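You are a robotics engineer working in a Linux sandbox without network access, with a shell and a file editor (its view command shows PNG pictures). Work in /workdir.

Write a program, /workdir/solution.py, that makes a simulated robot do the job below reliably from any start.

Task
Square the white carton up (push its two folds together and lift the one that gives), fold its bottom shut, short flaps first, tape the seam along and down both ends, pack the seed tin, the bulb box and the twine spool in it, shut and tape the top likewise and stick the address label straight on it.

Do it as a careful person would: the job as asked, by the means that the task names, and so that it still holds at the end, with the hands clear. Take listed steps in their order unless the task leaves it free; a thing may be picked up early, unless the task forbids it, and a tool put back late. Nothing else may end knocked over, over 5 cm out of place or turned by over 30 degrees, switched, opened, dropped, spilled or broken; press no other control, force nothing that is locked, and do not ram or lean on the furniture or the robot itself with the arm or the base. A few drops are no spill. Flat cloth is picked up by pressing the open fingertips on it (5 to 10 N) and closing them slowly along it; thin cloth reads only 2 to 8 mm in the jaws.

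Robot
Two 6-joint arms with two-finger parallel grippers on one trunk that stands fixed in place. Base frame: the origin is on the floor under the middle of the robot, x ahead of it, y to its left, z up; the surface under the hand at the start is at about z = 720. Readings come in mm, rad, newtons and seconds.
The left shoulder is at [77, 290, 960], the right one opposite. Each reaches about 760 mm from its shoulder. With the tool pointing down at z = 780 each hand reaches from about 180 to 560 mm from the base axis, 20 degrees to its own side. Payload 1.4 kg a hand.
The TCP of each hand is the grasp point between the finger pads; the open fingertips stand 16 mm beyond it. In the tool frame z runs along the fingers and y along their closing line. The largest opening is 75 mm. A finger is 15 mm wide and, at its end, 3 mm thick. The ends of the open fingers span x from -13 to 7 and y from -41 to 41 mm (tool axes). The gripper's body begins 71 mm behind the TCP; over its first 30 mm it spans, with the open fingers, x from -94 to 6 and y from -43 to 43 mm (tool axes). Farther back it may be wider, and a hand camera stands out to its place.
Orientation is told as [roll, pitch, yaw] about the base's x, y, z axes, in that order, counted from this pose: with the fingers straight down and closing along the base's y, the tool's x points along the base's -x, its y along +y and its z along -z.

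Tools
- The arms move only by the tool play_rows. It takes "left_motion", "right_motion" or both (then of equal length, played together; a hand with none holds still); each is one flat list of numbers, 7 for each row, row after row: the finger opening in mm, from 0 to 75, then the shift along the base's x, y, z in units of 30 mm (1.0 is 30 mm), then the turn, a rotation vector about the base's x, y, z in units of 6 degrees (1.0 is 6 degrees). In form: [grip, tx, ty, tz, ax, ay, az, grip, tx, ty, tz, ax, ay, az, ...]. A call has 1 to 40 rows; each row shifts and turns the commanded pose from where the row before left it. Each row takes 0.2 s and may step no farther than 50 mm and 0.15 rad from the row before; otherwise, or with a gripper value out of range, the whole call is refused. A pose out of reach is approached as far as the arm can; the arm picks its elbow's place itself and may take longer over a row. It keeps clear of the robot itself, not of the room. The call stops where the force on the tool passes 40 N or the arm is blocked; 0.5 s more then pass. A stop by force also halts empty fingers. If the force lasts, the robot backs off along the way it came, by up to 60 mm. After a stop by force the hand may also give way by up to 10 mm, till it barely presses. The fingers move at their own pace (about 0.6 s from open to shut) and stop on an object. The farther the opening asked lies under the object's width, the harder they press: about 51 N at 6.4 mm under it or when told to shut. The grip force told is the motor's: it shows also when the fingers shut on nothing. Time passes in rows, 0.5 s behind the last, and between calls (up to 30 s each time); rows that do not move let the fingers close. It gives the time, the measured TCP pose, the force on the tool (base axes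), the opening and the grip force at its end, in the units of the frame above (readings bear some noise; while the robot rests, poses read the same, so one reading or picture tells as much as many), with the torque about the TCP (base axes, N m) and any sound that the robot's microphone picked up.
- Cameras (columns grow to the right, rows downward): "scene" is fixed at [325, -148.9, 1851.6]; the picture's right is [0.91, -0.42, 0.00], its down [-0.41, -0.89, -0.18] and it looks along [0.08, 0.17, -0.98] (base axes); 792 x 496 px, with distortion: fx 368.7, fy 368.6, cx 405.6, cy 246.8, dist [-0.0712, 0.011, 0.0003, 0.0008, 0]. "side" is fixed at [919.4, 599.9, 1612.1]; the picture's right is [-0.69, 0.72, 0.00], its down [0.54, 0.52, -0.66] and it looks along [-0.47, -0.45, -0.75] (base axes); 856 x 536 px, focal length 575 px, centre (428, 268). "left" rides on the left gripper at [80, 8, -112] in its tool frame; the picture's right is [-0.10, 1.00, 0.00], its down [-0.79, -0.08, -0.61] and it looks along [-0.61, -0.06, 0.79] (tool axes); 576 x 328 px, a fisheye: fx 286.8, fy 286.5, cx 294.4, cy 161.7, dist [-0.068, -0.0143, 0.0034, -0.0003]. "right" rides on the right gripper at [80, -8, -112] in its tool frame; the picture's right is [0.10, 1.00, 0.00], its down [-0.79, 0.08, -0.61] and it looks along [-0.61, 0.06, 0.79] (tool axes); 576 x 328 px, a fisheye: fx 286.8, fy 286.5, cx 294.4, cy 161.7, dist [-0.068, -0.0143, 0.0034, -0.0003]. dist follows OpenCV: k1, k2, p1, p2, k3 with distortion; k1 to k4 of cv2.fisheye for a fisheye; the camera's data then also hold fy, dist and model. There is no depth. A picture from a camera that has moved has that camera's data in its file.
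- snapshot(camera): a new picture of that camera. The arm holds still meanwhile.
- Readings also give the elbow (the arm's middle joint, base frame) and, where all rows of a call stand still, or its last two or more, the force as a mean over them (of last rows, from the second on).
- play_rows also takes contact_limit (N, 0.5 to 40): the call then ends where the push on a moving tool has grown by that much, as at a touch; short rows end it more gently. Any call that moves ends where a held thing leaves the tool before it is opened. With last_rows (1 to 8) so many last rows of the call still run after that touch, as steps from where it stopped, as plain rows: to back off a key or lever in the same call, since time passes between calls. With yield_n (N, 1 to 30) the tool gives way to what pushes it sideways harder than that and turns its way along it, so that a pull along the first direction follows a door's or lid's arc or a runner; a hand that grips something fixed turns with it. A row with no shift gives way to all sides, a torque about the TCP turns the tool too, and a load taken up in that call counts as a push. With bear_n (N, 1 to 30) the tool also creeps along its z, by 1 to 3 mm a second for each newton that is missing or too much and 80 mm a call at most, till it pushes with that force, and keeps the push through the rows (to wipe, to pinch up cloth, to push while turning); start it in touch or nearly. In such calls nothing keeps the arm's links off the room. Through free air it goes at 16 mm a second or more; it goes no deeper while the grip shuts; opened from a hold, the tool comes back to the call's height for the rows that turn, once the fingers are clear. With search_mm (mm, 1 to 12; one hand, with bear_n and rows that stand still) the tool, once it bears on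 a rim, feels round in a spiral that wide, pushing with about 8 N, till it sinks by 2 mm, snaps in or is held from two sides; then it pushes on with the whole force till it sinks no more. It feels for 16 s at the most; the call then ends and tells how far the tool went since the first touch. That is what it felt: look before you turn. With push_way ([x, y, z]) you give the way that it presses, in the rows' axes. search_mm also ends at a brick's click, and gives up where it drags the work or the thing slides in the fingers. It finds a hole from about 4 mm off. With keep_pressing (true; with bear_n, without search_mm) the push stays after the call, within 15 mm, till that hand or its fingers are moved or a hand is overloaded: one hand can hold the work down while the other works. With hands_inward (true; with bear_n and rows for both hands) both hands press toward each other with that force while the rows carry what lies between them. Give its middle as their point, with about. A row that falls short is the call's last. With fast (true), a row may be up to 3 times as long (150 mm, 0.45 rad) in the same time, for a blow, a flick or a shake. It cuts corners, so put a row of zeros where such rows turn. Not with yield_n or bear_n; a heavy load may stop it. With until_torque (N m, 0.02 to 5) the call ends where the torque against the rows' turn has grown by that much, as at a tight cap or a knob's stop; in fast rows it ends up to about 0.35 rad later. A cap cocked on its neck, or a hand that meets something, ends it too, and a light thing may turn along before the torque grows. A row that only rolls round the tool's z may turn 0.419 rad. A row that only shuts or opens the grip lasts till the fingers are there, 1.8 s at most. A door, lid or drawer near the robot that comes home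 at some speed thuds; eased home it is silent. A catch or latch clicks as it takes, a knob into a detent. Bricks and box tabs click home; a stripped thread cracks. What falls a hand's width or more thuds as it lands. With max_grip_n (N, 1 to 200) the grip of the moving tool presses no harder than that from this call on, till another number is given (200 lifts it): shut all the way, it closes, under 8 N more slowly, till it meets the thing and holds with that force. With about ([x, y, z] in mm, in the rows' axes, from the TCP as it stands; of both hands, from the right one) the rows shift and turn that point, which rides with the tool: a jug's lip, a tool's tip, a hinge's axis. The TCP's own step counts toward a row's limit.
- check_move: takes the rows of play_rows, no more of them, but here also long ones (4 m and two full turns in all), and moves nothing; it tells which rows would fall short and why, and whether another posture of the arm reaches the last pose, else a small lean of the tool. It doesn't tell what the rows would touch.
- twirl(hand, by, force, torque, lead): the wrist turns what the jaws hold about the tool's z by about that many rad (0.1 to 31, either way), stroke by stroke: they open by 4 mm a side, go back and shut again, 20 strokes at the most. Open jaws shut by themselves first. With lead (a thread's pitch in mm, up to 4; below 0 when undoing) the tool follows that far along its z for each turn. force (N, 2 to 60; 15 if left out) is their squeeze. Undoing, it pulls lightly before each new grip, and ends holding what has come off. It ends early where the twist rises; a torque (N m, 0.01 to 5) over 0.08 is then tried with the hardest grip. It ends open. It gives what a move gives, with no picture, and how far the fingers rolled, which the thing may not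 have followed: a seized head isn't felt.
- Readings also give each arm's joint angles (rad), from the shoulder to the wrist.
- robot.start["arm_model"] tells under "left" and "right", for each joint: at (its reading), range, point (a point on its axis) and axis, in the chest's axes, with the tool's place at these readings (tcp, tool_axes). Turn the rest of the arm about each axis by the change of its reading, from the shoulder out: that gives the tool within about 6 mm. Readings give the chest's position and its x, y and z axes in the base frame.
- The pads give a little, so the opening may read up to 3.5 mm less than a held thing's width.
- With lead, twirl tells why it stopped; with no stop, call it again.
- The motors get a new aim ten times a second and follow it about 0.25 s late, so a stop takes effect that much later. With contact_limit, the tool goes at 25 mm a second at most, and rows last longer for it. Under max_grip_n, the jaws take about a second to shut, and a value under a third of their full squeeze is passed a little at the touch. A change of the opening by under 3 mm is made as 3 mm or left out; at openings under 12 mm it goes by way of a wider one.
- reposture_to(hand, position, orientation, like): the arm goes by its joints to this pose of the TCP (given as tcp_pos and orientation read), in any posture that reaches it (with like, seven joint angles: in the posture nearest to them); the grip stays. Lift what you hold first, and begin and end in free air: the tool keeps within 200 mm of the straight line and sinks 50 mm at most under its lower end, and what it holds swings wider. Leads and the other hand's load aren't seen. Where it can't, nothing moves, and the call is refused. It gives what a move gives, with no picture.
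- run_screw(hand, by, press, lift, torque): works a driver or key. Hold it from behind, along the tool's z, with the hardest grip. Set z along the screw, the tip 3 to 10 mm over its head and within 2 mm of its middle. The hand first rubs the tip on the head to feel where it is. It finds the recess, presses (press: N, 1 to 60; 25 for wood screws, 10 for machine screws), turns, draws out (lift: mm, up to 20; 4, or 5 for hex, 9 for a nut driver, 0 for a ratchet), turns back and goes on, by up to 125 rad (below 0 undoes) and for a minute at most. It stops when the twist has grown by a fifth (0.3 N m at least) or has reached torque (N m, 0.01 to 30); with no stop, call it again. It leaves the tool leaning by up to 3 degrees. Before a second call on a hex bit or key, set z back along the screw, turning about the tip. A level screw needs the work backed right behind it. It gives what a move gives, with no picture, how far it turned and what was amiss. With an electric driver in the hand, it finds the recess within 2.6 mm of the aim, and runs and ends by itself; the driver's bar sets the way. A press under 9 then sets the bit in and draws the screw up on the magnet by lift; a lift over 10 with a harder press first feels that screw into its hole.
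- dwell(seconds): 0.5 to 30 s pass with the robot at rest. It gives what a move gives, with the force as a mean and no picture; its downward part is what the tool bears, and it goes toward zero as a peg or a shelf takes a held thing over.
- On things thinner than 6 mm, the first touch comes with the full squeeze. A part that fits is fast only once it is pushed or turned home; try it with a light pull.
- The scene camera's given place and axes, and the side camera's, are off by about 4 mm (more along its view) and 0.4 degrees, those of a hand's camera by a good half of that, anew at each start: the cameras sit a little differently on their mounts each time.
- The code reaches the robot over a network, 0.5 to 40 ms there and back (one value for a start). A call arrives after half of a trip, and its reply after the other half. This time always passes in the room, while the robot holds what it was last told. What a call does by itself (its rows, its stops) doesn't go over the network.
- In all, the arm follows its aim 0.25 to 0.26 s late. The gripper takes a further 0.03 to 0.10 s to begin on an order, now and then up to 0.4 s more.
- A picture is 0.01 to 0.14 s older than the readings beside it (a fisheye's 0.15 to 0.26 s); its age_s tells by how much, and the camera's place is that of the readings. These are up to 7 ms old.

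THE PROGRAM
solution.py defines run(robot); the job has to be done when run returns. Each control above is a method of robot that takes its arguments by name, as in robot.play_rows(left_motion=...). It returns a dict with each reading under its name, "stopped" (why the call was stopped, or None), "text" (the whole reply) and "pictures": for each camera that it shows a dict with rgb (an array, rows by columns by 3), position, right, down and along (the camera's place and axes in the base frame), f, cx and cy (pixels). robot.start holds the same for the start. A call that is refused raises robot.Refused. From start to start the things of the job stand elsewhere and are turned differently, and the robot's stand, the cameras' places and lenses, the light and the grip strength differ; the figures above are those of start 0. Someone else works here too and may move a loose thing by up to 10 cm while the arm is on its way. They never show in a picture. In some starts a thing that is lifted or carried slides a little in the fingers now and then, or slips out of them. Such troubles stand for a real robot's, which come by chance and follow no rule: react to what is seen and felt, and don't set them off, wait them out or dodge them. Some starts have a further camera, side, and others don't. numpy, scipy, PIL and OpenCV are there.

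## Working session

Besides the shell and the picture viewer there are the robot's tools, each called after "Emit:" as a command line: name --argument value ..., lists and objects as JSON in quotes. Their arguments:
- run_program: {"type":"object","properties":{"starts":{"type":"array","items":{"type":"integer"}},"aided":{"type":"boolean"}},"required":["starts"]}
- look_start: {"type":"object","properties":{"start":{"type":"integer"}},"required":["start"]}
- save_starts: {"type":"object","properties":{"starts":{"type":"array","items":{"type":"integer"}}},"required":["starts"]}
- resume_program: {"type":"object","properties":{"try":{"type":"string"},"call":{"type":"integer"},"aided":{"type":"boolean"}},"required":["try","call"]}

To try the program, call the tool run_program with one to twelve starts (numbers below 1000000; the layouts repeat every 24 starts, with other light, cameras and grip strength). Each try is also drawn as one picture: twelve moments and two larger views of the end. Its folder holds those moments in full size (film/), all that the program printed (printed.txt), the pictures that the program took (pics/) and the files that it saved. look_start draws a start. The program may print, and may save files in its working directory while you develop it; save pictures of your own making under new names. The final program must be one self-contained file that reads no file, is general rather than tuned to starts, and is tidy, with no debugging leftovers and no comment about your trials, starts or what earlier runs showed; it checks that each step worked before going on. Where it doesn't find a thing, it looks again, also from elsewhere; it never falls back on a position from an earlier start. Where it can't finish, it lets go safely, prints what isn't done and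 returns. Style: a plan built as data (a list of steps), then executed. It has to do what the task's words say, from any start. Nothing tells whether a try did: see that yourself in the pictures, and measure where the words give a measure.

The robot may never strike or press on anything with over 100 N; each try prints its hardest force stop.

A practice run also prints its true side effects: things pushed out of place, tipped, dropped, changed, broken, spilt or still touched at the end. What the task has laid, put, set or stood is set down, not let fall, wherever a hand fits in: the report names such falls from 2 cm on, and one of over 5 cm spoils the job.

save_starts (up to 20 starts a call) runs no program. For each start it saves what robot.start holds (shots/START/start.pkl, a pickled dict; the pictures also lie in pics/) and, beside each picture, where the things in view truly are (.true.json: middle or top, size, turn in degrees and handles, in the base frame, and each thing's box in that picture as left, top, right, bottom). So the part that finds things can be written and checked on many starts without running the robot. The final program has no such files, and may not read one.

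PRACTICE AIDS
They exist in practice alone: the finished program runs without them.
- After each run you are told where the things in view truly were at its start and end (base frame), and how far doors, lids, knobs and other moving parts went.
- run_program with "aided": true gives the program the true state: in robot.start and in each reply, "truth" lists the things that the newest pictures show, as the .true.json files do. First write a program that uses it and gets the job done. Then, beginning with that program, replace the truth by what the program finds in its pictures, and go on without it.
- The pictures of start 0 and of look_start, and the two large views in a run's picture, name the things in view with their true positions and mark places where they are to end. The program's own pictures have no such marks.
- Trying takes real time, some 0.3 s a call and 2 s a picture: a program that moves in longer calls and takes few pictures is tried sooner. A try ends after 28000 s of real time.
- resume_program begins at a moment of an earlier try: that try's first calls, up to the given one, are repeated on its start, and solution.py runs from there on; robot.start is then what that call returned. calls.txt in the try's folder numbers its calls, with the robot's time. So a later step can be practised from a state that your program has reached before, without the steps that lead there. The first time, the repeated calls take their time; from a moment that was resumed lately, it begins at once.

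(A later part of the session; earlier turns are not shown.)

```bash
cd /workdir; cat dev/src/55_steps.py
```

```text
# ---------------------------------------------------------------- the steps

# Where the carton stands for folding and taping, for turning over and for packing: there both arms reach best.
FOLDING, FLIPPING, PACKING = on_table(485, 20, 44), on_table(465, 0, 90), on_table(450, -20, 108)
ELBOW_ROOM = block(np.eye(4), (300, 660), (-235, 250), (TABLE, TABLE + 60))
FLOOR = 6 - HEIGHT / 2


def pinch(carton, index, angle, along, heading, lean, up=40.0, out=0.0):
    """The fingers astride a flap."""
    return carton.flap(index, angle) @ tool((0, along, up), heading, lean) @ shift(z=-out)


def short_pinch(carton, arm, lean, out=0.0):
    """The fingers astride the short flap on the arm's own side; drawn back, they point away from the shoulder."""
    hand = pinch(carton, 1 - arm.side, 0, 8 * arm.side, -90 * arm.side, lean, 50, out)
    tilt = out / 2.4 * hand[:2, 1] @ unit(arm.base[:2] - hand[:2, 3])
    return hand @ shift(z=FINGERTIP) @ rx(tilt) @ shift(z=-FINGERTIP)


def flap_push(carton, index, angle, up, along, rest):
    """A point on a creased flap's outer face, and the push that holds the flap at that angle."""
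    flap = carton.flap(index, angle)
    moment = (230, 320)[index % 2] * np.clip((angle - rest) / 29, 0, 1)
    return carry(flap, [3, along, up]), -flap[:3, 0] * moment / up


def pin(flat, y, z):
    return flat @ tool((-65, y, z), 80, 35, -80)


def hook(flat, x, z, tilt):
    """The open hand over the flat carton, with the tip of the finger behind the fold at x and z."""
    return flat @ tool((x, -40, z), 180, tilt, -90) @ shift(y=35)


def hooked_up(flat, angle):
    return hook(flat, 28 + 150 * cos(angle), 150 * sin(angle) - angle / 10, np.interp(angle, [0, 30, 90, 140], [17, 30, 40, 50]))


def spindle(carton, arm, up, roll, apart=0.0):
    """The shut fingertips on the end wall on the arm's own side, with the carton raised and rolled between them."""
    pivot = shift(z=up) @ carton.wall(1 - arm.side) @ shift(1.5 + apart, -4 * arm.side, -25)
    return pivot @ rx(-45 * arm.side) @ tool((0, 0, 0), 180, 71 - apart / 2, arm.side * (165 - roll))


def holding(carton):
    """The shut fingertips on the top, well beside the seam."""
    return carton.seam @ tool((-55, -60, 1), 48, 75)


def top_grasp(name, turn, tilt, lean=0.0, along=0.0):
    """The hand across the top of a thing, in the thing's frame."""
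    return rz(turn) @ shift(along, 0, SIZES[name][2] - 17) @ rx(lean) @ tool((0, 0, 0), 0, tilt)


def gun_grasp(along, tilt, turn):
    """The hand across the gun's handle, in the gun's frame."""
    return shift(along, HANDLE) @ rz(turn) @ ry(180 - tilt)


CARRYING, TAPING = gun_grasp(-206, 15, 0), gun_grasp(-186, -5, 180)
# The hand is nearly as long as the carton; its tilt and the place of its grip shift a box toward one end.
BOX_GRIPS = [(turn, tilt, 0, along) for tilt, along in ((-18, 12), (-8, 20), (0, 26), (10, 30)) for turn in (0, 180)]
ROLLING = ((50, 0), (55, 30), (50, 60), (40, 90), (28, 135), (10, 184), (-27, 184))


def stuffing(name):
    """Balls that fill a thing's lower half."""
    if name == GUN:
        return moved(GUN_REST, GUN_SHAPE)
    x, y = np.array(SIZES[name][:2]) / (2.6 if name == SPOOL else 2) - 8
    return np.c_[cuboid((-x, x), (-y, y), [10]), np.full(9, 10)]


def between(start, end, part):
    return nudged(start, difference(start, end) * part)


class Job(Bench):
    """The steps of the job. Each looks first, may be begun anew, and raises Failed unless it has worked."""

    def __init__(self, robot):
        super().__init__(robot)
        self.gun_home = self.gun_park = self.gun_grasp = None
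        self.flat_goal = self.folding = self.flipping = self.packing = None
        self.weight, self.pin_height = 1.7, 8.0

    # ---- loose things

    def close_on(self, arm, name, grasp, width, force):
        """Come down on a thing from just above it, grip it and lift it."""
        pose = self.things[name] @ grasp
        self.move({arm: pose @ shift(z=-42)}, speed=100)
        self.settle(arm, within=2.5)
        self.move({arm: pose}, speed=60)
        self.shut(force, arm)
        if abs(arm.width + 1 - width) > 5:
            raise Failed(f"the {name} is not in the fingers")
        del self.things[name]
        arm.held = moved(inverse(grasp), stuffing(name))
        arm.load = (4.0, carry(inverse(grasp), [-125, 42, 29])) if name == GUN else (0.8, Z * FINGERTIP)
        self.move({arm: shift(z=65) @ pose}, speed=70)

    def pick(self, arm, name, grasps):
        """Take a small thing, after a close look at it; tell by which of the grasps."""
        for _ in range(4):
            pose = self.things[name]
            grasp = arm.choose(grasps, lambda g: [pose @ g, shift(z=65) @ pose @ g], 75, self.obstacles(name), 7)
            self.go({arm: Order(pose @ grasp @ shift(22, 0, -105), 75)})
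            seen = find_thing(self.glance(arm)[0], name)
            if seen is None:
                self.park(arm)
                self.see(name)
                continue
            turn = wrap(difference(pose, seen)[5], 180) * (name != SPOOL)
            self.things[name] = on_table(*seen[:2, 3], bearing(pose[:, 0]) + turn)
            if norm((seen - pose)[:2, 3]) < 18 and abs(turn) < 8:
                self.close_on(arm, name, grasp, SIZES[name][1], 12)
                return grasp
        raise Failed(f"the {name} could not be taken")

    def set_down(self, arm, name, pose, grasp):
        hand = pose @ grasp
        self.go({arm: shift(z=65) @ hand}, 150)
        self.move({arm: shift(z=14) @ hand}, speed=80)
        arm.unload()
        self.move({arm: shift(z=-2) @ hand}, speed=25)
        self.move({arm: Order(grip=min(75, arm.width + 28)), "rows": 4}, {arm: shift(z=65) @ hand})
        self.things[name] = pose

    def shift_thing(self, arm, name, keep_free):
        """Move a small thing to a free place within easy reach."""
        old = self.things[name]
        grasp = self.pick(arm, name, [top_grasp(name, turn, tilt, lean) for lean, tilt, turn in product(
            (0, 8, -8, 18, -18), (0, 15, 30, 45), range(0, 360, 45 if name == SPOOL else 180))])
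        places = [on_table(x, arm.side * y, yaw) for x in range(400, 500, 20) for y in range(280, 541, 20)
                  for yaw in (90, -90, 45, -135, 135, -45, 0, 180)]
        places.sort(key=lambda place: norm((place - old)[:2, 3]))
        place = arm.choose(places, lambda p: [p @ grasp], 75, self.around() + keep_free, 22)
        self.set_down(arm, name, place, grasp)
        self.park(arm)
        self.see(name)

    def make_room(self, name):
        """Move a thing that lies in the way of the work, or too far off to be taken with the hand upright."""
        pose = self.see(name)
        ease = max(self.right.ease([shift(z=z) @ pose @ top_grasp(name, *grip) for z in (0, 65)], 75,
                                   self.around(name, TIN)) for grip in BOX_GRIPS)
        if gap(moved(pose, stuffing(name)), [ELBOW_ROOM]) < 0 or ease < 6:
            feeder = block(self.things[FEEDER], (-130, 90), (-95, 95), (0, 75))
            self.shift_thing(self.right, name, [ELBOW_ROOM, self.flat_block(self.flat), feeder])

    @staticmethod
    def flat_block(flat, swing=0):
        return block(flat, (-182 - swing, 182), (-128, 128), (0, 60))

    # ---- the tape gun

    def take_gun(self, grasp):
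        pose, grasp = self.see(GUN), GUN_REST @ grasp
        self.go({self.left: Order(pose @ grasp @ shift(z=-85), 60)})
        self.close_on(self.left, GUN, grasp, 22, 200)

    def clear_of_feeder(self, place, height, hands):
        """The place, swung round the robot until the carton and the right hand have room beside the feeder."""
        feeder = self.around(GUN, SPOOL, TIN, BULBS)

        def room(pose):
            corners = np.c_[carry(pose, cuboid((-LENGTH / 2, LENGTH / 2), (-WIDTH / 2, WIDTH / 2), [70])), np.full(9, 20)]
            return min(12, gap(corners, feeder), self.right.ease(hands(Carton(pose @ shift(z=height))), 0, feeder))
        return max((shift(60) @ rz(angle) @ shift(-60) @ place for angle in range(0, 19, 2)), key=room)

    def choose_places(self):
        """Where to work on the carton, and where to lay the gun so that the hand can take it either way round."""
        right = self.right
        self.flat_goal = right.choose([on_table(530, y, -90 - (y - 20) / 4) for y in range(30, 141, 10)],
                                      lambda flat: [hook(flat, 192, 0, 17), hooked_up(flat, 139)], 70, self.around(GUN, SPOOL))
        self.folding = self.clear_of_feeder(FOLDING, HEIGHT / 2, lambda carton: [holding(carton)])
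        self.packing = self.clear_of_feeder(PACKING, HEIGHT / 2, lambda carton: [short_pinch(carton, right, 20)])
        self.flipping = self.clear_of_feeder(FLIPPING, HEIGHT / 2 + FLAP,
                                             lambda carton: [spindle(carton, right, *stage) for stage in ROLLING])
        keep_free = [self.flat_block(self.flat), self.flat_block(self.flat_goal, 55),
                     block(self.flipping, (0, 255), (-100, 80), (0, 60))]
        places = [on_table(x, y, yaw) @ shift(195, -HANDLE) for y in range(420, 581, 20)
                  for x in range(380, 541, 20) for yaw in (-60, -45, -75, -30)]
        places = [p for p in places if carry(p, [-125, 42, 0])[1] < 540
                  and self.left.ease([p @ shift(z=z) @ g for z in (29, 94) for g in (CARRYING, TAPING)], 60, FIXED) > 8]
        for without in ((GUN,), (GUN, SPOOL)):
            rooms = [gap(moved(p, stuffing(GUN)), keep_free + self.around(*without)) for p in places]
            self.gun_park = places[np.argmax(np.minimum(rooms, 45))]
            if max(rooms) > 25:
                break
        if SPOOL in without:
            self.shift_thing(self.left, SPOOL, keep_free + [block(self.gun_park, (-310, 20), (-25, 120), (0, 60))])

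    def park_gun(self):
        self.gun_home = self.things[GUN] if self.gun_home is None else self.gun_home
        self.take_gun(CARRYING)
        self.set_down(self.left, GUN, self.gun_park, GUN_REST @ CARRYING)
        self.park()

    def return_gun(self):
        self.take_gun(CARRYING)
        blocks = self.around() + (self.carton.panels() if self.carton else [])
        home = self.left.choose([shift(y=y) @ self.gun_home for y in (0, 15, 30)],
                                lambda p: [p @ GUN_REST @ CARRYING], 50, blocks, 10)
        self.set_down(self.left, GUN, home, GUN_REST @ CARRYING)
        self.park()
        off = difference(*(pose @ shift(-141, 50) for pose in (self.gun_home, self.see(GUN))))
        if norm(off[:2]) > 42 or abs(off[5]) > 20:
            raise Failed("the tape gun is not back in its place")

    # ---- opening the carton

    def slide(self, start, end, spots, height, inward, tilt, force):
        """Slide what lies at one pose to another, with the shut fingertips pressed on two spots of it."""
        def hands(part, up=0.0, press=0.0, drag=0.0):
            here, ahead = between(start, end, part), between(start, end, part + 0.01)
            return {arm: Order(tool(carry(here, spot) + (height + up) * Z, -arm.side * inward, tilt), 0,
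                               press * (drag * unit(carry(ahead, spot) - carry(here, spot)) - Z))
                    for arm, spot in zip(self.arms, spots)}
        self.go(hands(0, 70))
        self.move(hands(0, 15), {**hands(0, -2), "speed": 25}, {**hands(0, 0, force), "rows": 3})
        beyond = 1 + 6 / norm(carry(end, spots) - carry(start, spots), axis=1).max()
        self.move(*(hands(part, 0, force, 0.35) for part in np.linspace(0.01, beyond, 5)), speed=40)
        self.move(hands(1), hands(1, 60))
        self.park()

    def place_flat(self):
        rim = np.c_[FLAT_POINTS[~FLAT_LINES], np.zeros((~FLAT_LINES).sum())]
        for stroke in range(7):
            flat = self.see_flat()
            off = difference(flat, self.flat_goal)
            if norm(off[:2]) < 12 + 2 * stroke and abs(off[5]) < 4 + stroke / 2:
                return
            turn = np.clip(off[5], -55, 55)

            def room(*poses):
                return min(gap(moved(between(a, b, part), rim), self.around())
                           for a, b in zip(poses, poses[1:]) for part in np.linspace(0.1, 1, 10))
            yaw, goal = bearing(flat[:, 0]), self.flat_goal[:2, 3]
            ends = [on_table(x, y, yaw + part * turn) for part in (1, 0.3) for x, y in
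                    [goal, *product((500, 470, 440), goal[1] + np.array([0, 30, -30, 60]))]]
            end = max(ends, key=lambda pose: min(12, room(flat, pose, self.flat_goal)))
            spots = [carry(rz(-yaw - difference(flat, end)[5] / 2), [0, 95 * arm.side, 0]) for arm in self.arms]
            self.slide(flat, end, spots, 8, 28, 25, 4 + stroke / 2)
        raise Failed("the flat carton would not slide to its place")

    def pin_down(self, flat):
        """Slip the left fingertips onto the narrow rim by which the lower layer sticks out, and press it down."""
        left = self.left
        table = self.touch(left, pin(flat, -145, 0), 10)
        hover = table + self.pin_height
        self.move({left: pin(flat, -145, 0)}, {left: pin(flat, -152, hover + 8)}, {left: pin(flat, -133, hover + 1)}, speed=30)
        self.move({left: pin(flat, -118, hover + left.lag[2])}, speed=15)
        self.move({left: Order(pin(flat, -117, 4), push=-10 * Z), "rows": 4})
        height = left.tip[2] - TABLE - table
        if not 1.5 < height < 7.5:
            self.pin_height = np.clip(self.pin_height + np.sign(4 - height), 6, 10)
            raise Failed("the fingers missed the rim of the lower layer")

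    def square_up(self):
        """Hold the lower layer down, push the fold that gives toward the other and lift it to well past square."""
        left, right = self.arms
        flat, start = self.see_lying()
        if start > 68:
            return
        inward = -flat[:3, 0]
        right.point = np.array([0, -35, FINGERTIP])

        def behind(back, up):
            return shift(*-back * inward + up * Z) @ hooked_up(flat, start)

        def lifted(angle, force):
            return {right: Order(hooked_up(flat, angle), push=force * inward), "speed": np.clip(angle, 25, 70)}
        self.go({left: Order(pin(flat, -145, 60), 0), right: Order(behind(14, 80), 70)})
        self.pin_down(flat)
        self.move({right: behind(14, 8)}, {right: Order(behind(12, 1), push=-2 * Z), "rows": 4}, speed=70)
        self.move({left: Order(pin(flat, -117, 4), push=-16 * Z - 2 * inward),
                   right: Order(behind(-2, 1), push=6 * inward - Z), "rows": 6})
        self.move(*(lifted(angle, force) for angle, force in zip((7, 18, 32, 50, 72, 95, 117, 139), (5, 5, 4, 3, 2, 2, 2, 2))
                    if angle > start))
        self.move(*(lifted(angle, 0) for angle in (123, 107, 91, 75)))
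        self.move({right: shift(z=70) @ hooked_up(flat, 72)}, {left: pin(flat, -135, 15), "speed": 60}, {left: pin(flat, -160, 70)})
        right.unload()
        self.carton = lying_carton(flat, 79)
< truncated lines 288-349 >
...18, -30), lambda lean: path(arm, lean), 40, FIXED + self.around())
                         for arm in self.arms}
                if min(arm.ease(path(arm, leans[arm]), 40, FIXED) for arm in self.arms) > 5:
                    break
            self.grip_short_flaps(carton, leans)
            self.bring(way, leans)
            self.release_short_flaps(shift(z=-6) @ way[-1], leans)
        raise Failed("the carton would not come to its place")

    # ---- folding

    def roll_flap(self, arm, index, grips, peak, rest, out):
        """Crease a flap by turning it between the finger pads, which loads the carton with no push."""
        carton, start = self.carton, self.carton.flaps[index]

        def hand(grip, angle, out=0.0):
            return pinch(carton, index, angle, *grip, out)
        grip = arm.choose(grips, lambda g: [hand(g, start, out), hand(g, start), hand(g, peak / 2), hand(g, peak),
                                            hand(g, rest, out)], 24, FIXED + self.around(), 9)
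        self.go({arm: Order(hand(grip, start, out), 40)})
        self.move({arm: hand(grip, start)}, speed=60)
        self.shut(40, arm)
        self.check_flaps(arm)
        self.move(*({arm: Order(hand(grip, angle), push=-1.5 * Z)} for angle in np.linspace(start, peak, 5)[1:]), speed=65)
        self.move({arm: hand(grip, (peak + rest) / 2)}, {arm: hand(grip, rest)}, {arm: Order(grip=22), "rows": 3},
                  {arm: hand(grip, rest, out)}, speed=85)
        self.carton = carton.folded({index: rest})

    def crease_short_flaps(self):
        self.turn(self.folding)
        for index, along, heading, leans in ((FAR, -10, -90, (35, 45, 25)), (NEAR, 0, 90, (25, 35, 15))):
            if self.carton.flaps[index] < 12:
                self.roll_flap(self.left, index, [(along, heading, lean, 40) for lean in leans], 47, 22, 55)
        self.park()
        if min(self.see_carton().flaps[:4:2]) < 10:
            raise Failed("a short flap took no crease")

    def fold_short_flaps(self):
        """Press both short flaps down, hold them with the open left hand, and lay the right long flap over them."""
        left, right = self.arms
        carton = self.see_carton()
        heading = bearing(carton.pose[:, 0])

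        def near(angle, up=0.0):
            point, push = flap_push(carton, NEAR, angle, 45, -5, 22)
            return Order(tool(point + up * Z, heading + 5, 55), 0, push)

        def far(angle, reach=58, press=0.0, up=0.0):
            point, push = flap_push(carton, FAR, angle, reach, 5, 22)
            return Order(tool(point + up * Z, heading - 90, 32) @ shift(y=-39), 75, push - press * Z)
        left.point = np.array([0, 39, FINGERTIP])
        self.go({left: far(5, up=35), right: near(0, 50)})
        self.move({left: far(5), right: near(0)})
        self.move(*({left: far(a), right: near(b)} for a, b in ((22, 22), (35, 40), (50, 60), (58, 80), (62, 98))), speed=50)
        self.move({left: far(75, 62)}, {left: far(85, 67)}, {left: far(96, 67)}, speed=40)
        left.unload()
        self.move({left: far(96, 67, 3.5), right: near(70).to}, {right: shift(*-110 * carton.pose[:3, 0]) @ near(70, 30).to})
        self.carton = carton.folded({FAR: 88, NEAR: 88})
        self.roll_flap(right, RIGHT, [(-70, 90, lean, 40) for lean in (70, 62, 54, 46)], 62, 32, 70)
        self.move({left: left.goal @ shift(z=-60)}, {left: shift(z=50) @ left.goal @ shift(z=-60)})
        self.park()
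        flaps = self.see_carton().flaps
        if min(flaps[FAR], flaps[NEAR]) < 65 or flaps[RIGHT] < 18:
            raise Failed("the short flaps did not stay down")

    def fold_long_flaps(self):
        """Crease the left long flap, then press both flat from either side, so that they stay as a low roof."""
        if self.see_carton().flaps[LEFT] < 22:
            self.roll_flap(self.right, LEFT, [(72, -90, lean, 48) for lean in (70, 62, 54, 46)], 70, 36, 90)
            self.park()
        carton = self.see_carton()
        if carton.flaps[LEFT] < 22:
            raise Failed("the left long flap took no crease")
        heading = bearing(carton.pose[:, 0])

        def hands(angle, up=0.0, share=1.0):
            orders = {}
            for arm, index, along, turn, tilt in ((self.left, LEFT, -20, -90, 50), (self.right, RIGHT, 5, 0, 55)):
                point, push = flap_push(carton, index, angle, 55, along, 25)
                orders[arm] = Order(tool(point + up * Z, heading + turn, tilt), 0, share * push)
            return orders
        self.go(hands(10, 50))
        self.move(hands(10), *({**hands(angle), "speed": 40} for angle in (30, 42, 55, 68, 80, 95)))
        self.move(*(hands(angle, share=0) for angle in (70, 50, 30)), hands(30, 50, 0))
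        self.carton = carton.folded({LEFT: 45, RIGHT: 45})
        self.park()
        if min(self.see_carton().flaps[1:4:2]) < 37:
            raise Failed("the long flaps spring up too far")

    # ---- taping

    def roller(self, along, up, pitch, push=(0, 0), speed=40.0):
        """A leg that takes the gun's roller to a place in the plane of the seam, its handle ahead and raised."""
        seam = self.carton.seam
        gun = seam @ shift(along, 3, up - 11) @ ry(-pitch) @ rz(180) @ rx(90)
        return {self.left: Order(gun @ self.gun_grasp, push=push[0] * seam[:3, 0] + push[1] * Z), "rows": 2, "speed": speed}

    def run_out(self):
        """Roll the tape on to the far end and down it, and cut it off. The roller goes round the edge out of touch."""
        at, down, back = self.roller, (0, -5.5), (-5, 0)
        self.move(at(57, 12, 45, down), at(101, 12, 25, down))
        self.move(at(101, 14, 25), at(123, 14, 20))
        self.move(at(123, -6, 20))
        self.move(at(117, -6, 20, back, 20))
        self.move(at(117, -55, 20, back))
        self.heard = ""
        self.move(*(at(117, -52, pitch, (-4, 0)) for pitch in (35, 48, 60)))
        self.move(at(157, -45, 60), at(157, 80, 55, speed=100))

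    def first_strip(self):
        """Squeeze the roof flat between the right hand's fingers, and tape its far half down."""
        seam, at = self.carton.seam, self.roller

        def astride(angle, force, up=0.0):
            hand = seam @ tool((-80, 0, 60 * cos(angle) + 2 + up), 0, 55)
            return {self.right: Order(hand, min(75, 154 - 120 * sin(angle)), -force * Z)}
        self.go(astride(30, 0, 50))
        self.move(astride(30, 0, 15))
        self.move(*map(astride, range(40, 91, 10), (1, 3, 6, 9, 11, 13)), speed=30)
        if self.right.tip[2] > seam[2, 3] + 12:
            raise Failed("the long flaps do not shut")
        self.glimpse({LEFT: 90, RIGHT: 90})
        self.go({self.left: at(17, 60, 45)[self.left]}, 150)
        self.move(at(17, 22, 45), at(17, 12, 45, (0, -5.5), 15))
        self.run_out()
        self.move({self.right: shift(z=45) @ self.right.goal})

    def whole_strip(self):
        """Hold the carton down beside the seam, and tape from the near end over the seam to the far end."""
        at, on, down = self.roller, (5, 0), (0, -5.5)
        hold = holding(self.carton)
        self.go({self.right: Order(shift(z=35) @ hold, 0)})
        self.touch(self.right, hold, 15)
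        self.glimpse({})
        self.go({self.left: at(-137, 70, 70)[self.left]}, 150)
        self.move(at(-132, -45, 75, speed=100), at(-117, -45, 75, on, 15))
        self.move(at(-117, 0, 75, on))
        self.move(at(-121, 0, 75), at(-121, 18, 70))
        self.move(at(-83, 18, 50))
        self.move(at(-83, 12, 50, down))
        self.move(at(-47, 12, 45, down))
        self.run_out()
        self.move({self.right: shift(z=50) @ hold})

    def tape(self):
        self.take_gun(TAPING)
        self.gun_grasp = TAPING
        self.left.point = inverse(self.gun_grasp)[:3, 3]
        self.see_carton()
        self.first_strip()
        self.whole_strip()
        self.left.point = Z * FINGERTIP
        self.set_down(self.left, GUN, self.gun_park, GUN_REST @ self.gun_grasp)
        self.park()
        if min(self.see_carton().flaps[1:4:2]) < 80:
            raise Failed("the tape does not hold")

    def glimpse(self, flaps):
        guess = self.carton.folded(flaps)
        self.carton = find_carton(self.scene(), [guess], self.shapes()) or guess

    # ---- turning over and packing

    def line_up(self):
        """Slide the carton round on its top flaps until its ends face the two arms."""
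        for _ in range(4):
            seam = self.see_carton().seam
            goal = shift(z=seam[2, 3] - TABLE) @ self.flipping
            off = difference(seam, goal)
            if norm(off[:2]) < 20 and abs(off[5]) < 6:
                return
            self.slide(seam, goal, [(85, 40, 0), (-85, -40, 0)], 1, 40, 32, 4)
            self.carton = self.carton._replace(pose=shift(z=-HEIGHT / 2) @ goal)
        raise Failed("the carton would not slide round")

    def turn_over(self):
        """Lift the carton between two fingertips on its ends, and roll it upright with them."""
        carton = self.see_carton()

        def hands(up, roll, force=0.0, apart=0.0):
            return {arm: Order(spindle(carton, arm, up, roll, apart), 0, -force * carton.wall(1 - arm.side)[:3, 0])
                    for arm in self.arms}
        self.go(hands(60, 0, apart=55))
        self.move(hands(0, 0, apart=20), {**hands(0, 0), "speed": 30}, {**hands(0, 0, 7), "rows": 4})
        for arm in self.arms:
            arm.load = (self.weight / 2, arm.point)
        self.move(*(hands(up, roll, 7) for up, roll in ROLLING[:-1]), {**hands(*ROLLING[-1], 7), "speed": 40}, speed=65)
        for arm in self.arms:
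            arm.unload()
        self.move({**hands(-27, 184), "rows": 3}, hands(10, 175, apart=45))
        self.carton = Carton(shift(z=2 - FLAP) @ carton.pose, 90, (0,) * 4 + (90,) * 4)
        self.park()
        self.see_carton()

    def lower_into(self, arm, name, grasp, floor, across, lean):
        """Take a thing in through the middle of the opening and set it down at one side, with the hand leaning."""
        def hand(up, across, lean):
            return floor @ shift(0, across, up + SIZES[name][1] / 2 * abs(sin(lean))) @ rx(lean) @ grasp
        entry = arm.choose((0, 8, -8, 14, -14), lambda a: [hand(190, a, a), hand(100, 2 * a, a)], 60, FIXED, 8)
        way = [hand(195, entry, entry), hand(100, 1.5 * entry, (entry + lean) / 2), hand(42, across, lean)]
        self.go({arm: way[0]}, 170)
        self.settle(arm, within=3)
        self.move({arm: way[1]}, {arm: way[2]}, {arm: hand(10, across, lean)}, speed=60)
        arm.unload()
        self.move({arm: Order(hand(0, across, lean), push=-1.0 * Z)}, speed=25)
        self.move({arm: Order(hand(0, across, lean), arm.width + 9), "rows": 4})
        self.move({arm: way[2]}, {arm: way[1]}, {arm: way[0]}, speed=90)
        self.park(arm)

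    def pack_box(self, name, across, lean):
        """Pack the tin or the bulb box lengthwise, toward the carton's left end."""
        self.turn(self.packing)
        self.see(name)
        grasps = [top_grasp(name, *grip) for grip in BOX_GRIPS]
        grasp = self.pick(self.right, name, grasps)
        turn, tilt, _, along = next(grip for grip, g in zip(BOX_GRIPS, grasps) if g is grasp)
        floor = self.carton.pose @ rz(180) @ shift(7 + 1.85 * tilt - along, 0, FLOOR)
        self.lower_into(self.right, name, rz(-turn) @ grasp, floor, across, lean)
        self.weight += 0.8

    def pack_spool(self):
        self.turn(self.folding)
        self.see(SPOOL)
        grasp = self.pick(self.left, SPOOL, [top_grasp(SPOOL, turn, -20) for turn in range(0, 360, 15)])
        floor = self.carton.pose @ shift(-48, 0, FLOOR)
        self.lower_into(self.left, SPOOL, rz(180 - bearing(grasp[:, 0])) @ grasp, floor, -12, -8)
        self.weight += 0.8

    # ---- the label

    def stick_label(self):
        left, right = self.arms
        goal = self.see_carton().seam @ shift(0, -30, 1.5)
        label = self.see(LABEL) @ shift(z=SIZES[LABEL][2])

        def hand(frame, grip, back=0.0, up=0.0, steeper=0.0):
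            pitch, heading, roll = grip
            return frame @ shift(-46, 0, up) @ ry(pitch + steeper) @ tool((0, 0, 0), heading, 90, roll) @ shift(z=-back)
        grips = list(product((20, 28, 36, 44), (0, 20, -20, 40, -40), (-90, 90)))
        grip = right.choose(grips, lambda g: [hand(label @ shift(-35), g), hand(label, g), hand(label, g, up=90),
                                              hand(goal, g, up=70), hand(goal @ shift(-40), g, up=4)],
                            24, FIXED + self.around(LABEL, FEEDER), 10)
        self.go({right: Order(hand(label @ shift(-45), grip, up=50), 24)})
        self.move({right: hand(label @ shift(-35), grip)})
        self.settle(right, within=2)
        self.move({right: hand(label, grip)}, speed=30)
        self.shut(20, right)
        self.move({right: hand(label, grip, up=50), "speed": 30}, {right: hand(label, grip, up=110)}, speed=60)
        del self.things[LABEL]
        self.go({right: hand(goal @ shift(10), grip, up=100)}, 120)
        self.move({right: hand(goal @ shift(11), grip, up=55)}, speed=60)
        self.move({right: hand(goal @ shift(4), grip, up=25)}, {right: hand(goal, grip, up=4)}, speed=30)

        def dab(along, up, force=0.0):
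            return {left: Order(goal @ tool((along, 10, up), -105, 28), 0, -force * Z), "speed": 20 if force else 100}
        self.go({left: dab(38, 60)[left]})
        self.move(dab(38, 15), dab(38, 0, 4))
        self.move(dab(38, 20), dab(-3, 15), dab(-3, 0, 7))
        self.move({right: Order(hand(goal, grip, up=7), 8), "rows": 3}, {right: hand(goal @ shift(-40), grip, up=7)}, speed=20)
        self.move({right: hand(goal @ shift(-60), grip, up=50)})
        self.park(right)
        self.move(dab(-3, 20), dab(-40, 15), dab(-40, 0, 5))
        self.move(dab(-40, 60))
        self.park()


def closing(end):
    return [(f"crease the short {end} flaps", Job.crease_short_flaps),
            (f"fold the short {end} flaps", Job.fold_short_flaps),
            (f"fold the long {end} flaps", Job.fold_long_flaps),
            (f"tape the {end}", Job.tape)]


PLAN = [
    ("find the things", Job.survey),
    ("calibrate the arms", Job.calibrate_arms),
    ("make room beside the bulb box", Job.make_room, BULBS),
    ("make room beside the seed tin", Job.make_room, TIN),
    ("choose the working places", Job.choose_places),
    ("lay the tape gun ready", Job.park_gun),
    ("slide the flat carton to its place", Job.place_flat),
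    ("square the carton up", Job.square_up),
    ("stand it bottom up", Job.stand_up),
    *closing("bottom"),
    ("line the carton up", Job.line_up),
    ("turn it over", Job.turn_over),
    ("pack the seed tin", Job.pack_box, TIN, 42, 18),
    ("pack the bulb box", Job.pack_box, BULBS, -24, -5),
    ("pack the twine spool", Job.pack_spool),
    *closing("top"),
    ("stick the label on", Job.stick_label),
    ("put the tape gun back", Job.return_gun),
]
```

```bash
cd /workdir; sed -n 285,352p dev/src/55_steps.py; cat dev/src/50_job.py
```

```text
        self.move({right: shift(z=70) @ hooked_up(flat, 72)}, {left: pin(flat, -135, 15), "speed": 60}, {left: pin(flat, -160, 70)})
        right.unload()
        self.carton = lying_carton(flat, 79)
        self.park()
        if self.see_lying()[1] < 68:
            raise Failed("the carton did not open")

    def grip_short_flaps(self, carton, leans):
        self.go({arm: Order(short_pinch(carton, arm, leans[arm], 48), 40) for arm in self.arms})
        self.move({arm: short_pinch(carton, arm, leans[arm]) for arm in self.arms}, speed=60)
        self.shut(25, *self.arms)
        self.check_flaps(*self.arms)
        for arm in self.arms:
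            arm.load = (self.weight / 2, Z * 100)

    @staticmethod
    def check_flaps(*arms):
        if any(not 0.8 < arm.width < 9 for arm in arms):
            raise Failed("a flap is not in the fingers")

    def bring(self, poses, leans, speed=55.0):
        self.move(*({arm: short_pinch(Carton(pose), arm, leans[arm]) for arm in self.arms} for pose in poses), speed=speed)
        self.carton = self.carton._replace(pose=poses[-1])

    def release_short_flaps(self, pose, leans):
        for arm in self.arms:
            arm.unload()
        self.bring([pose], leans, 30)
        self.move({**{arm: Order(grip=50) for arm in self.arms}, "rows": 3},
                  {arm: short_pinch(Carton(pose), arm, leans[arm], 48) for arm in self.arms})
        self.park()

    def stand_up(self):
        """Tip the lying carton onto its top flaps, by its short bottom flaps."""
        lying = self.see_carton()
        foot = lying.wall(LEFT)[:3, 3]
        start, end = on_table(*foot[:2], bearing(lying.pose[:, 0])), on_table(465, 10, 90)

        def tipped(angle, up=6):
            return between(start, end, angle / 90) @ shift(z=76 * cos(angle) + 127 * sin(angle) + up) @ rx(angle - 90)
        leans = dict.fromkeys(self.arms, -30)
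        self.grip_short_flaps(lying, leans)
        self.bring([tipped(angle) for angle in (0, 15, 30, 48)] + [tipped(48, 0)], leans)
        for arm in self.arms:
            leans[arm] = 20
            self.move({arm: Order(grip=25), "rows": 3}, {arm: short_pinch(Carton(tipped(48, 0)), arm, 20)}, speed=100)
            self.shut(25, arm)
        self.bring([tipped(angle) for angle in (60, 75, 90)], leans)
        self.release_short_flaps(tipped(90, -1), leans)
        self.see_carton(corner=87)

    def turn(self, place):
        """Take the standing carton to a place by its short flaps."""
        for _ in range(5):
            carton = self.see_carton()
            goal = shift(z=carton.pose[2, 3] - TABLE) @ place
            off = difference(carton.pose, goal)
            if norm(off[:2]) < 16 and abs(off[5]) < 4:
                return
            for part in (1, 0.6, 0.35):
                way = [shift(z=6) @ between(carton.pose, goal, part * step) for step in np.linspace(0, 1, 6)]

                def path(arm, lean):
                    return [short_pinch(Carton(pose), arm, lean, out) for pose in way for out in (0, 48)]
                leans = {arm: arm.choose((20, 32, 8, 44, -5, 55, -18, -30), lambda lean: path(arm, lean), 40, FIXED + self.around())
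                         for arm in self.arms}
                if min(arm.ease(path(arm, leans[arm]), 40, FIXED) for arm in self.arms) > 5:
                    break
# ---------------------------------------------------------------- knowing the table

# Views of the flat carton for calibration: inward heading, tilt, roll, the camera's distance.
VIEWS = ((95, 40, -5, 400), (65, 30, 35, 350), (5, 55, 125, 390), (-20, 55, 175, 300),
         (-20, 30, 15, 360), (65, 10, -65, 370), (90, 50, -165, 400), (60, 55, -120, 380))
FIXED = [block(np.eye(4), (230, 2000), (-1500, 1500), (0, TABLE)), block(np.eye(4), (-200, 153), (-360, 360), (0, 960))]


class Bench(Rig):
    """The rig, and what is known about the things on the table."""

    def __init__(self, robot):
        super().__init__(robot)
        self.flat = self.carton = None
        self.things, self.board = {}, []

    def around(self, *without):
        """The board and the things on the table as blocks."""
        return self.board + [part for name, pose in self.things.items() if name not in without
                             for part in solids(name, pose)]

    def obstacles(self, *without):
        """All that an arm can run into, without the named things and the numbered panels of the carton."""
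        panels = self.carton.panels() if self.carton else []
        return FIXED + self.around(*without) + [panel for i, panel in enumerate(panels) if i not in without]

    def go(self, orders, speed=240.0):
        self.travel({arm: to if isinstance(to, Order) else Order(to) for arm, to in orders.items()}, self.obstacles(), speed)

    def park(self, *arms):
        away = [arm for arm in arms or self.arms if norm(arm.aim - PARKED) > 0.01]
        if away:
            self.go({arm: PARKED for arm in away})

    def search(self, what, finder):
        """Look for something from above; if need be again, with the arms out of the way on this side or that."""
        for swing in (None, 0, -0.5, 0.5):
            if swing is not None:
                self.go({arm: PARKED + [swing, 0, 0, 0, 0, 0] for arm in self.arms})
            found = finder(self.scene())
            if found is not None:
                return found
        raise Failed(f"the {what} is not to be seen")

    def see_flat(self):
        self.flat = self.search("flat carton", find_flat)
        return self.flat

    def see_lying(self):
        """The pose that the lying carton would have if flat, and how far it is open."""
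        self.flat, self.carton = self.search("carton", lambda picture: find_lying(picture, self.flat, self.shapes()))
        return self.flat, self.carton.corner if self.carton else 0

    def see_carton(self, **expected):
        guess = self.carton._replace(**expected)
        self.carton = self.search("carton", lambda picture: find_carton(picture, [guess], self.shapes()))
        return self.carton

    def see(self, name):
        self.things[name] = self.search(name, find_label if name == LABEL else lambda picture: find_thing(picture, name))
        if name == LABEL:
            self.things[FEEDER] = self.things[LABEL] @ shift(26)
        return self.things[name]

    def shapes(self):
        return np.vstack([arm.shape(arm.joints, arm.grip) for arm in self.arms])

    def survey(self):
        for arm in self.arms:
            self.anchor(arm, PARKED)
        self.board = find_board(self.scene(), self.see_flat())
        for name in (LABEL, TIN, BULBS, SPOOL, GUN):
            self.see(name)

    def calibrate_arms(self):
        for arm in self.arms:
            flat, views = self.see_flat(), []
            for heading, tilt, roll, distance in VIEWS:
                hand = tool((0, 0, 0), -arm.side * heading, tilt, -arm.side * roll)
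                eye = flat[:3, 3] + 10 * Z - hand[:3, :3] @ unit([-0.42, 0, 0.9]) * distance
                poses = [shift(*(eye - (hand @ arm.mount)[:3, 3] + x * X)) @ hand for x in (0, 40, -30, 80)]
                poses = [pose for pose in poses if arm.ease([pose], 75, self.obstacles()) > 10]
                if poses:
                    self.go({arm: Order(poses[0], 75)})
                    views.append((*self.glance(arm), arm.bent))
            self.park(arm)
            if not calibrate(arm, views, flat):
                raise Failed(f"the {arm.name} arm could not be calibrated")
```

```bash
cd /workdir; cat dev/src/20_arm.py
```

```text
# ---------------------------------------------------------------- arms

JOINT_LOW = np.array([-2.583, -1.536, 0.035, -1.536, 0.035, -2.059])
JOINT_HIGH = np.array([3.019, 2.059, 3.054, 1.536, 3.107, 2.059])
UPPER_ARM, FOREARM, ELBOW_KINK = 264.0, np.hypot(245, 60), np.arctan2(60, 245)
FLANGE = shift(166.3, 0, -44) @ ry(90)
STIFFNESS = np.array([80.0, 80, 80, 10, 10, 10])          # of the motors, N m / rad
GIVE = np.radians([0.07, 0.07, 0.08, 0.55, 0.55, 0.55])   # behind the motors, rad / N m
BACKLASH = np.radians([0.15, 0, 0, 0, 0.1, 0.12])
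FRICTION = np.radians([0.33, 1.35, 1.1, 1.35, 1.1, 0.75])  # how far each joint stays behind its command
LEAD = np.array([0, 0, 0, 0.7, 0.4, 0.4])                 # rows by which the wrist trails the other joints
FINGERTIP = 16.0
PARKED = np.array([-1.0, -0.25, 1.95, 0.95, 1.57, 0.0])


def tool(tip, heading=0.0, tilt=0.0, roll=0.0):
    """The hand with its fingertips at a point, tilted from upright to point toward a heading."""
    return shift(*tip) @ rz(heading) @ ry(-tilt) @ rz(roll) @ ry(180) @ shift(z=-FINGERTIP)


# What an arm does in one leg: where to (a pose or joint angles), the finger opening, the push at the end.
Order = namedtuple("Order", "to grip push", defaults=(None, None, (0, 0, 0)))


class Arm:
    """One arm: its kinematics, its errors as calibrated, and what it was last told."""

    def __init__(self, name, side):
        self.name, self.side = name, side
        self.base = np.array([60, 300 * side, 960.0])
        self.mount = shift(79.55, 7.75 * side, -112) @ rz(5.6 * side) @ ry(-37.8) @ rz(90)
        self.errors = np.zeros(15)      # joint zeros, the base's place, the camera's mount
        self.friction = FRICTION
        self.droop = np.radians([0.0, 0.15, 0.25, 0.0, 0.0, 0.0])
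        self.unload()
        self.push = np.zeros(3)
        self.grip = 75.0
        self.way = np.zeros(6)          # the direction in which each joint last moved
        self.aim = self.sent = self.joints = self.width = self.force = None

    def unload(self):
        self.load = (0.0, np.zeros(3))  # weight in N and its place in the tool frame
        self.held = np.zeros((0, 4))    # the shape of what the hand holds
        self.point = Z * FINGERTIP      # where pushes act, in the tool frame

    def links(self, q):
        """The frames of the six joints and of the tool."""
        a, s = np.degrees(q), self.side
        frames = [shift(*self.base) @ rz(-s * a[0])]
        for step in (shift(20) @ ry(a[1]), shift(z=UPPER_ARM) @ ry(a[2] - 90), shift(245, 0, 60) @ ry(a[3]),
                     shift(74) @ rz(s * (a[4] - 90)), rx(-s * a[5]), FLANGE):
            frames.append(frames[-1] @ step)
        return frames

    def solve(self, pose):
        """Nominal joint angles for a pose, and their margin to the limits (negative: out of reach)."""
        wrist = carry(pose, [-44, 0, -166.3]) - self.base
        yaw = bearing(wrist)
        fingers = (rz(-yaw) @ pose)[:3, 2]
        pitch = np.radians(wrap(bearing([fingers[0], -fingers[2]]) - 60) + 60)
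        swing = np.arcsin(np.clip(fingers[1], -1, 1))
        out, up = norm(wrist[:2]) - 20 - 74 * np.cos(pitch), wrist[2] + 74 * np.sin(pitch)
        bend = (out ** 2 + up ** 2 - UPPER_ARM ** 2 - FOREARM ** 2) / (2 * UPPER_ARM * FOREARM)
        elbow = np.arccos(np.clip(bend, -1, 0.995))
        shoulder = np.arctan2(out, up) - np.arctan2(FOREARM * np.sin(elbow), UPPER_ARM + FOREARM * np.cos(elbow))
        rest = (rz(yaw) @ ry(np.degrees(pitch)) @ rz(np.degrees(swing))).T @ pose @ ry(-90)
        q = np.array([-self.side * np.radians(yaw), shoulder, elbow + ELBOW_KINK,
                      pitch + np.pi / 2 - shoulder - elbow - ELBOW_KINK, np.pi / 2 + self.side * swing,
                      -self.side * np.arctan2(rest[2, 1], rest[1, 1])])
        return q, min((q - JOINT_LOW).min(), (JOINT_HIGH - q).min(), 2 * (0.98 - bend))

    def jacobian(self, frames, point):
        """How a point of the tool moves with each joint, in m / rad."""
        axes = np.array([-self.side * frames[0][:3, 2], frames[1][:3, 1], frames[2][:3, 1], frames[3][:3, 1],
                         self.side * frames[4][:3, 2], -self.side * frames[5][:3, 0]])
        return np.cross(axes, point - np.array([frame[:3, 3] for frame in frames[:6]])) / 1000

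    def load_torque(self, frames):
        return -self.load[0] * self.jacobian(frames, carry(frames[6], self.load[1]))[:, 2]

    def sag(self, q):
        """How far gravity bends each joint beyond its motor's reading."""
        frames = self.links(q)
        torque = self.load_torque(frames)
        for weight, link, place in ((12, 2, (0, 0, 0)), (6, 3, (0, 0, 0)), (5, 4, (0, 0, 0)), (7, 6, (-40, 0, -105))):
            torque[:link] -= weight * self.jacobian(frames, carry(frames[link], place))[:link, 2]
        return torque * GIVE

    def true_pose(self, bent, errors=None):
        errors = self.errors if errors is None else errors
        return shift(*errors[6:9]) @ self.links(bent + np.radians(errors[:6]))[6]

    def camera_pose(self, bent, errors=None):
        errors = self.errors if errors is None else errors
        return self.true_pose(bent, errors) @ nudged(self.mount, errors[9:15])

    def joints_for(self, pose):
        """The motor angles that truly bring the tool to a pose, and their margin."""
        q, margin = self.solve(shift(*-self.errors[6:9]) @ pose)
        q = q - np.radians(self.errors[:6]) - self.sag(q)
        return q, min(margin + 0.1, (q - JOINT_LOW).min(), (JOINT_HIGH - q).min(), q[2] - ELBOW_KINK - 0.2)

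    def shape(self, q, opening):
        """The forearm, the wrist and the hand as balls."""
        frames = [shift(*self.errors[6:9]) @ frame for frame in self.links(q + np.radians(self.errors[:6]))]
        return np.vstack([moved(frames[2], beads((0, 0, 0, 50), (0, 0, 0, 50), 1)),
                          moved(frames[2], beads((40, 0, 55, 38), (245, 0, 60, 38), 6)),
                          moved(frames[4], beads((0, 0, 0, 35), (0, 0, 60, 33), 2)),
                          moved(self.true_pose(q + self.sag(q)), np.vstack([hand_shape(opening), self.held]))])

    @property
    def bent(self):
        return self.joints + self.sag(self.joints) - BACKLASH * self.way

    @property
    def pose(self):
        """Where the tool is."""
        return self.true_pose(self.bent)

    @property
    def goal(self):
        """Where the tool was last sent."""
        return self.true_pose(self.aim + self.sag(self.aim))

    @property
    def tip(self):
        return carry(self.pose, self.point)

    @property
    def lag(self):
        """How far the fingertips are held back from their goal."""
        return carry(self.goal, self.point) - self.tip

    def ease(self, poses, opening, blocks):
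        """How easily the arm takes some poses: the least of its room in mm and its joints' margin in 0.01 rad."""
        joints, margins = zip(*map(self.joints_for, poses))
        if min(margins) < 0:
            return 100 * min(margins) - 10
        return min(100 * min(margins), *(gap(self.shape(q, opening), blocks) for q in joints))

    def choose(self, options, poses, opening, blocks, enough=14):
        """The first option whose poses come easily enough, or else the easiest."""
        best = (-np.inf, None)
        for option in options:
            best = max(best, (self.ease(poses(option), opening, blocks), option), key=lambda pair: pair[0])
            if best[0] >= enough:
                break
        if best[0] < -18:
            raise Failed(f"the {self.name} hand has no reach or no room")
        return best[1]

    def route(self, end, opening, blocks, other):
        """Eleven sets of joint angles that lead to others, clear of blocks and the other arm."""
        chance = np.random.default_rng(0)

        def room(q):
            balls = self.shape(q, opening)
            return min(gap(balls, blocks), apart(balls, other) - 10, norm(balls[7, :2] - self.base[:2]) - 70)

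        def escape(q):
            """Short steps from a tight place into the open."""
            way = [q]
            for _ in range(4):
                if room(q) < 38:
                    steps = q + unit(chance.normal(size=(40, 6))) * [0.08, 0.08, 0.08, 0.12, 0.12, 0.1]
                    q = max([q, *steps.clip(JOINT_LOW + 0.03, JOINT_HIGH - 0.03)],
                            key=lambda step: room(step) + room((way[-1] + step) / 2))
                way.append(q)
            return way
        out, back = escape(self.aim), escape(end)
        wanted, best = min(36, room(out[-1]), room(back[-1])) - 4, (-np.inf, None)
        for spread in np.linspace(0, 0.7, 200):
            via = chance.normal(size=6) * [0.7, 0.7, 0.7, 0.7, 0.7, 1] - [0, 0.8, 0.2, 0, 0, 0]
            via = np.clip((out[-1] + back[-1]) / 2 + spread * via, JOINT_LOW + [0.2, 0.2, 0.6, 0.1, 0.2, 0.1], JOINT_HIGH - 0.15)
            least = wanted
            for part, q in product(np.linspace(0.07, 1, 12), (out[-1], back[-1])):
                least = min(least, room(q + (via - q) * part))
                if least <= best[0]:
                    break
            else:
                best = least, via
                if least == wanted:
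                    break
        if best[0] < min(8, wanted - 8):
            raise Failed(f"the {self.name} arm finds no free way")
        return np.array([*out, best[1], *back[::-1]])

    def leg(self, start, target, count):
        """Joint angles along a straight leg to a pose, or to other joint angles."""
        parts = np.arange(1, count + 1) / count
        if target.ndim == 1:
            return [start + (target - start) * part for part in parts]
        origin = self.true_pose(start + self.sag(start))
        whole = difference(origin, target)
        path = [self.joints_for(nudged(origin, whole * part)) for part in parts]
        if min(margin for _, margin in path) < -0.12:
            raise Failed(f"the {self.name} hand cannot reach {target[:3, 3].round()}")
        return [q for q, _ in path]

    def command(self, q, way, push):
        """The pose to ask for so that the joints, against friction and load, come to q and give a push."""
        frames = self.links(q)
        torque = self.jacobian(frames, carry(frames[6], self.point)) @ push - self.load_torque(frames)
        q = q + self.friction * way - self.droop + torque / STIFFNESS
        return self.links(np.clip(q, JOINT_LOW + 0.01, JOINT_HIGH - 0.01))[6]

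    def follow(self, order, count):
        """Commands for one leg; the first only takes up the friction."""
        path = np.array([self.aim] + self.leg(self.aim, self.aim if order.to is None else order.to, count))
        pushes = np.linspace(self.push, self.push if order.to is None else order.push, count + 1)
        steps = np.diff(path, axis=0)
        commands = []
        for q, came, goes, push in zip(path, [steps[0], *steps], [0, *steps[1:], 0], pushes):
            self.way = np.clip(self.way + came / np.radians(0.15), -1, 1)
            commands.append(self.command(q + LEAD * goes, self.way, push))
        self.aim, self.push = path[-1], pushes[-1]
        self.grip = self.grip if order.grip is None else float(order.grip)
        return commands

    def learn(self):
        """Correct the friction figures by what the joints lack of their aim, and set out for the rest."""
        lack = np.clip(self.aim - self.joints, -0.015, 0.015)
        lack *= abs(lack) > 0.0015
        self.friction = np.clip(self.friction + lack * self.way / 2, 0.4 * FRICTION, 1.6 * FRICTION)
        self.droop = np.clip(self.droop - lack * abs(self.way) / 2, -0.012, 0.015)
        self.way = np.where(lack, np.sign(lack), self.way)

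    def duration(self, order, speed):
        """The rows that a leg needs."""
        rows = 0 if order.grip is None else abs(order.grip - self.grip) / 25
        if order.to is not None:
            whole = difference(self.goal, order.to if order.to.ndim == 2 else self.true_pose(order.to))
            rows = max(rows, max(norm(whole[:3]), 3 * norm(whole[3:])) / (0.2 * speed))
        return int(np.ceil(rows))


class Rig:
    """Both arms and the cameras."""

    def __init__(self, robot):
        self.robot = robot
        self.heard = ""
        self.left, self.right = self.arms = Arm("left", 1), Arm("right", -1)
        self.read(robot.start)
        for arm in self.arms:
            arm.aim, arm.sent = arm.joints, arm.links(arm.joints)[6]

    def read(self, reply):
        for arm in self.arms:
            arm.joints = np.delete(reply[arm.name + "_joint angles"], 2)
            arm.width = reply[arm.name + "_width"]
            arm.force = np.array(reply[arm.name + "_ft_force"])
        self.heard += reply.get("heard") or ""
        return reply["stopped"] or ("out of reach" if "out of reach" in reply["text"] else None)

    def wait(self, seconds=0.5):
        self.read(self.robot.dwell(seconds=seconds))

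    def anchor(self, arm, q):
        """Send the arm to joint angles by an absolute order, so that its command is known."""
        pose = arm.links(q)[6]
        angles = Rotation.from_matrix((pose @ ry(180))[:3, :3]).as_euler("xyz")
        self.read(self.robot.reposture_to(hand=arm.name, position=pose[:3, 3].tolist(), orientation=angles.tolist(),
                                          like=np.insert(q, 2, 0).tolist()))
        arm.aim, arm.sent, arm.way, arm.push = q, pose, np.zeros(6), np.zeros(3)

    def move(self, *legs, speed=150.0, **options):
        """Play legs one after another.

        A leg maps arms to an Order or just its target, and may set its own "speed" in mm/s or least "rows".
        """
        moving = [arm for arm in self.arms if any(arm in leg for leg in legs)]
        rows = [row for leg in legs for row in self.rows(moving, leg, leg.get("speed", speed))]
        for first in range(0, len(rows), 40):
            motions = {arm.name + "_motion": [float(v) for row in rows[first:first + 40] for v in row[i]]
                       for i, arm in enumerate(moving)}
            stopped = self.read(self.robot.play_rows(**motions, **options))
            if stopped:
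                for arm in moving:
                    self.anchor(arm, arm.joints)
                raise Failed(f"a move was stopped ({stopped})")

    def travel(self, orders, blocks, speed=240.0):
        """Take hands through free air by their joints, together where they keep apart."""
        ways = {arm: np.tile(arm.aim, (11, 1)) for arm in self.arms}
        for arm, order in orders.items():
            other = self.arms[arm is self.left]
            end = order.to if order.to.ndim == 1 else arm.joints_for(order.to)[0]
            ways[arm] = arm.route(end.clip(JOINT_LOW + 0.03, JOINT_HIGH - 0.03), max(arm.grip, order.grip or 0), blocks,
                                  other.shape(ways[other][-1], other.grip))
        sweeps = [[arm.shape(q, 75) for q in np.linspace(way[:-1], way[1:], 5, axis=1).reshape(-1, 6)]
                  for arm, way in ways.items()]
        distances = [apart(*pair) for pair in zip(*sweeps)]
        together = min(distances) >= min(40, distances[0], distances[-1]) - 2
        for group in [orders] if together else [[arm] for arm in orders]:
            self.move(*({arm: Order(ways[arm][i], orders[arm].grip if i > 4 else None) for arm in group}
                        for i in range(1, 11) if i == 5 or any((ways[arm][i] != ways[arm][i - 1]).any() for arm in group)),
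                      speed=speed)

    def shut(self, force, *arms):
        self.move({**{arm: Order(grip=0) for arm in arms}, "rows": 6}, max_grip_n=force)

    @staticmethod
    def rows(moving, leg, speed):
        """The rows of one leg, with the arms' aims brought up to date."""
        orders = [leg.get(arm, Order()) for arm in moving]
        orders = [order if isinstance(order, Order) else Order(order) for order in orders]
        count = max(leg.get("rows", 1), *(arm.duration(order, speed) for arm, order in zip(moving, orders)))
        rows = []
        for index, poses in enumerate(zip(*(arm.follow(order, count) for arm, order in zip(moving, orders)))):
            steps = np.array([difference(arm.sent, pose) for arm, pose in zip(moving, poses)])
            size = max(norm(steps[:, :3], axis=1).max() / 49, norm(steps[:, 3:], axis=1).max() / 8.5)
            if index or size > 0.15:
                parts = int(size) + 1
                rows += [[np.r_[arm.grip, step[:3] / 30, step[3:] / 6]
                          for arm, step in zip(moving, steps / parts)]] * parts
                for arm, pose in zip(moving, poses):
                    arm.sent = pose
        return rows

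    def settle(self, *arms, within=1.2):
        """Bring hands that hang in free air closer to their goals."""
        for _ in range(4):
            off = [arm for arm in arms if norm(arm.lag) > within]
            if off:
                self.wait()
                for arm in off:
                    arm.learn()
                self.move({arm: Order() for arm in off})

    def touch(self, arm, pose, force):
        """Land the fingertips gently, then press; tell how much higher than planned they rest."""
        self.move({arm: shift(z=15) @ pose}, {arm: shift(z=-2) @ pose, "speed": 25}, {arm: Order(pose, push=-force * Z), "rows": 3})
        return -arm.lag[2]

    def scene(self):
        return Picture(self.robot.snapshot(camera="scene")["pictures"]["scene"])

    def glance(self, *arms):
        """Pictures from hand cameras, once the arms have come to rest."""
        self.wait()
        return [Picture(self.robot.snapshot(camera=arm.name)["pictures"][arm.name], arm.camera_pose(arm.bent))
                for arm in arms]
```

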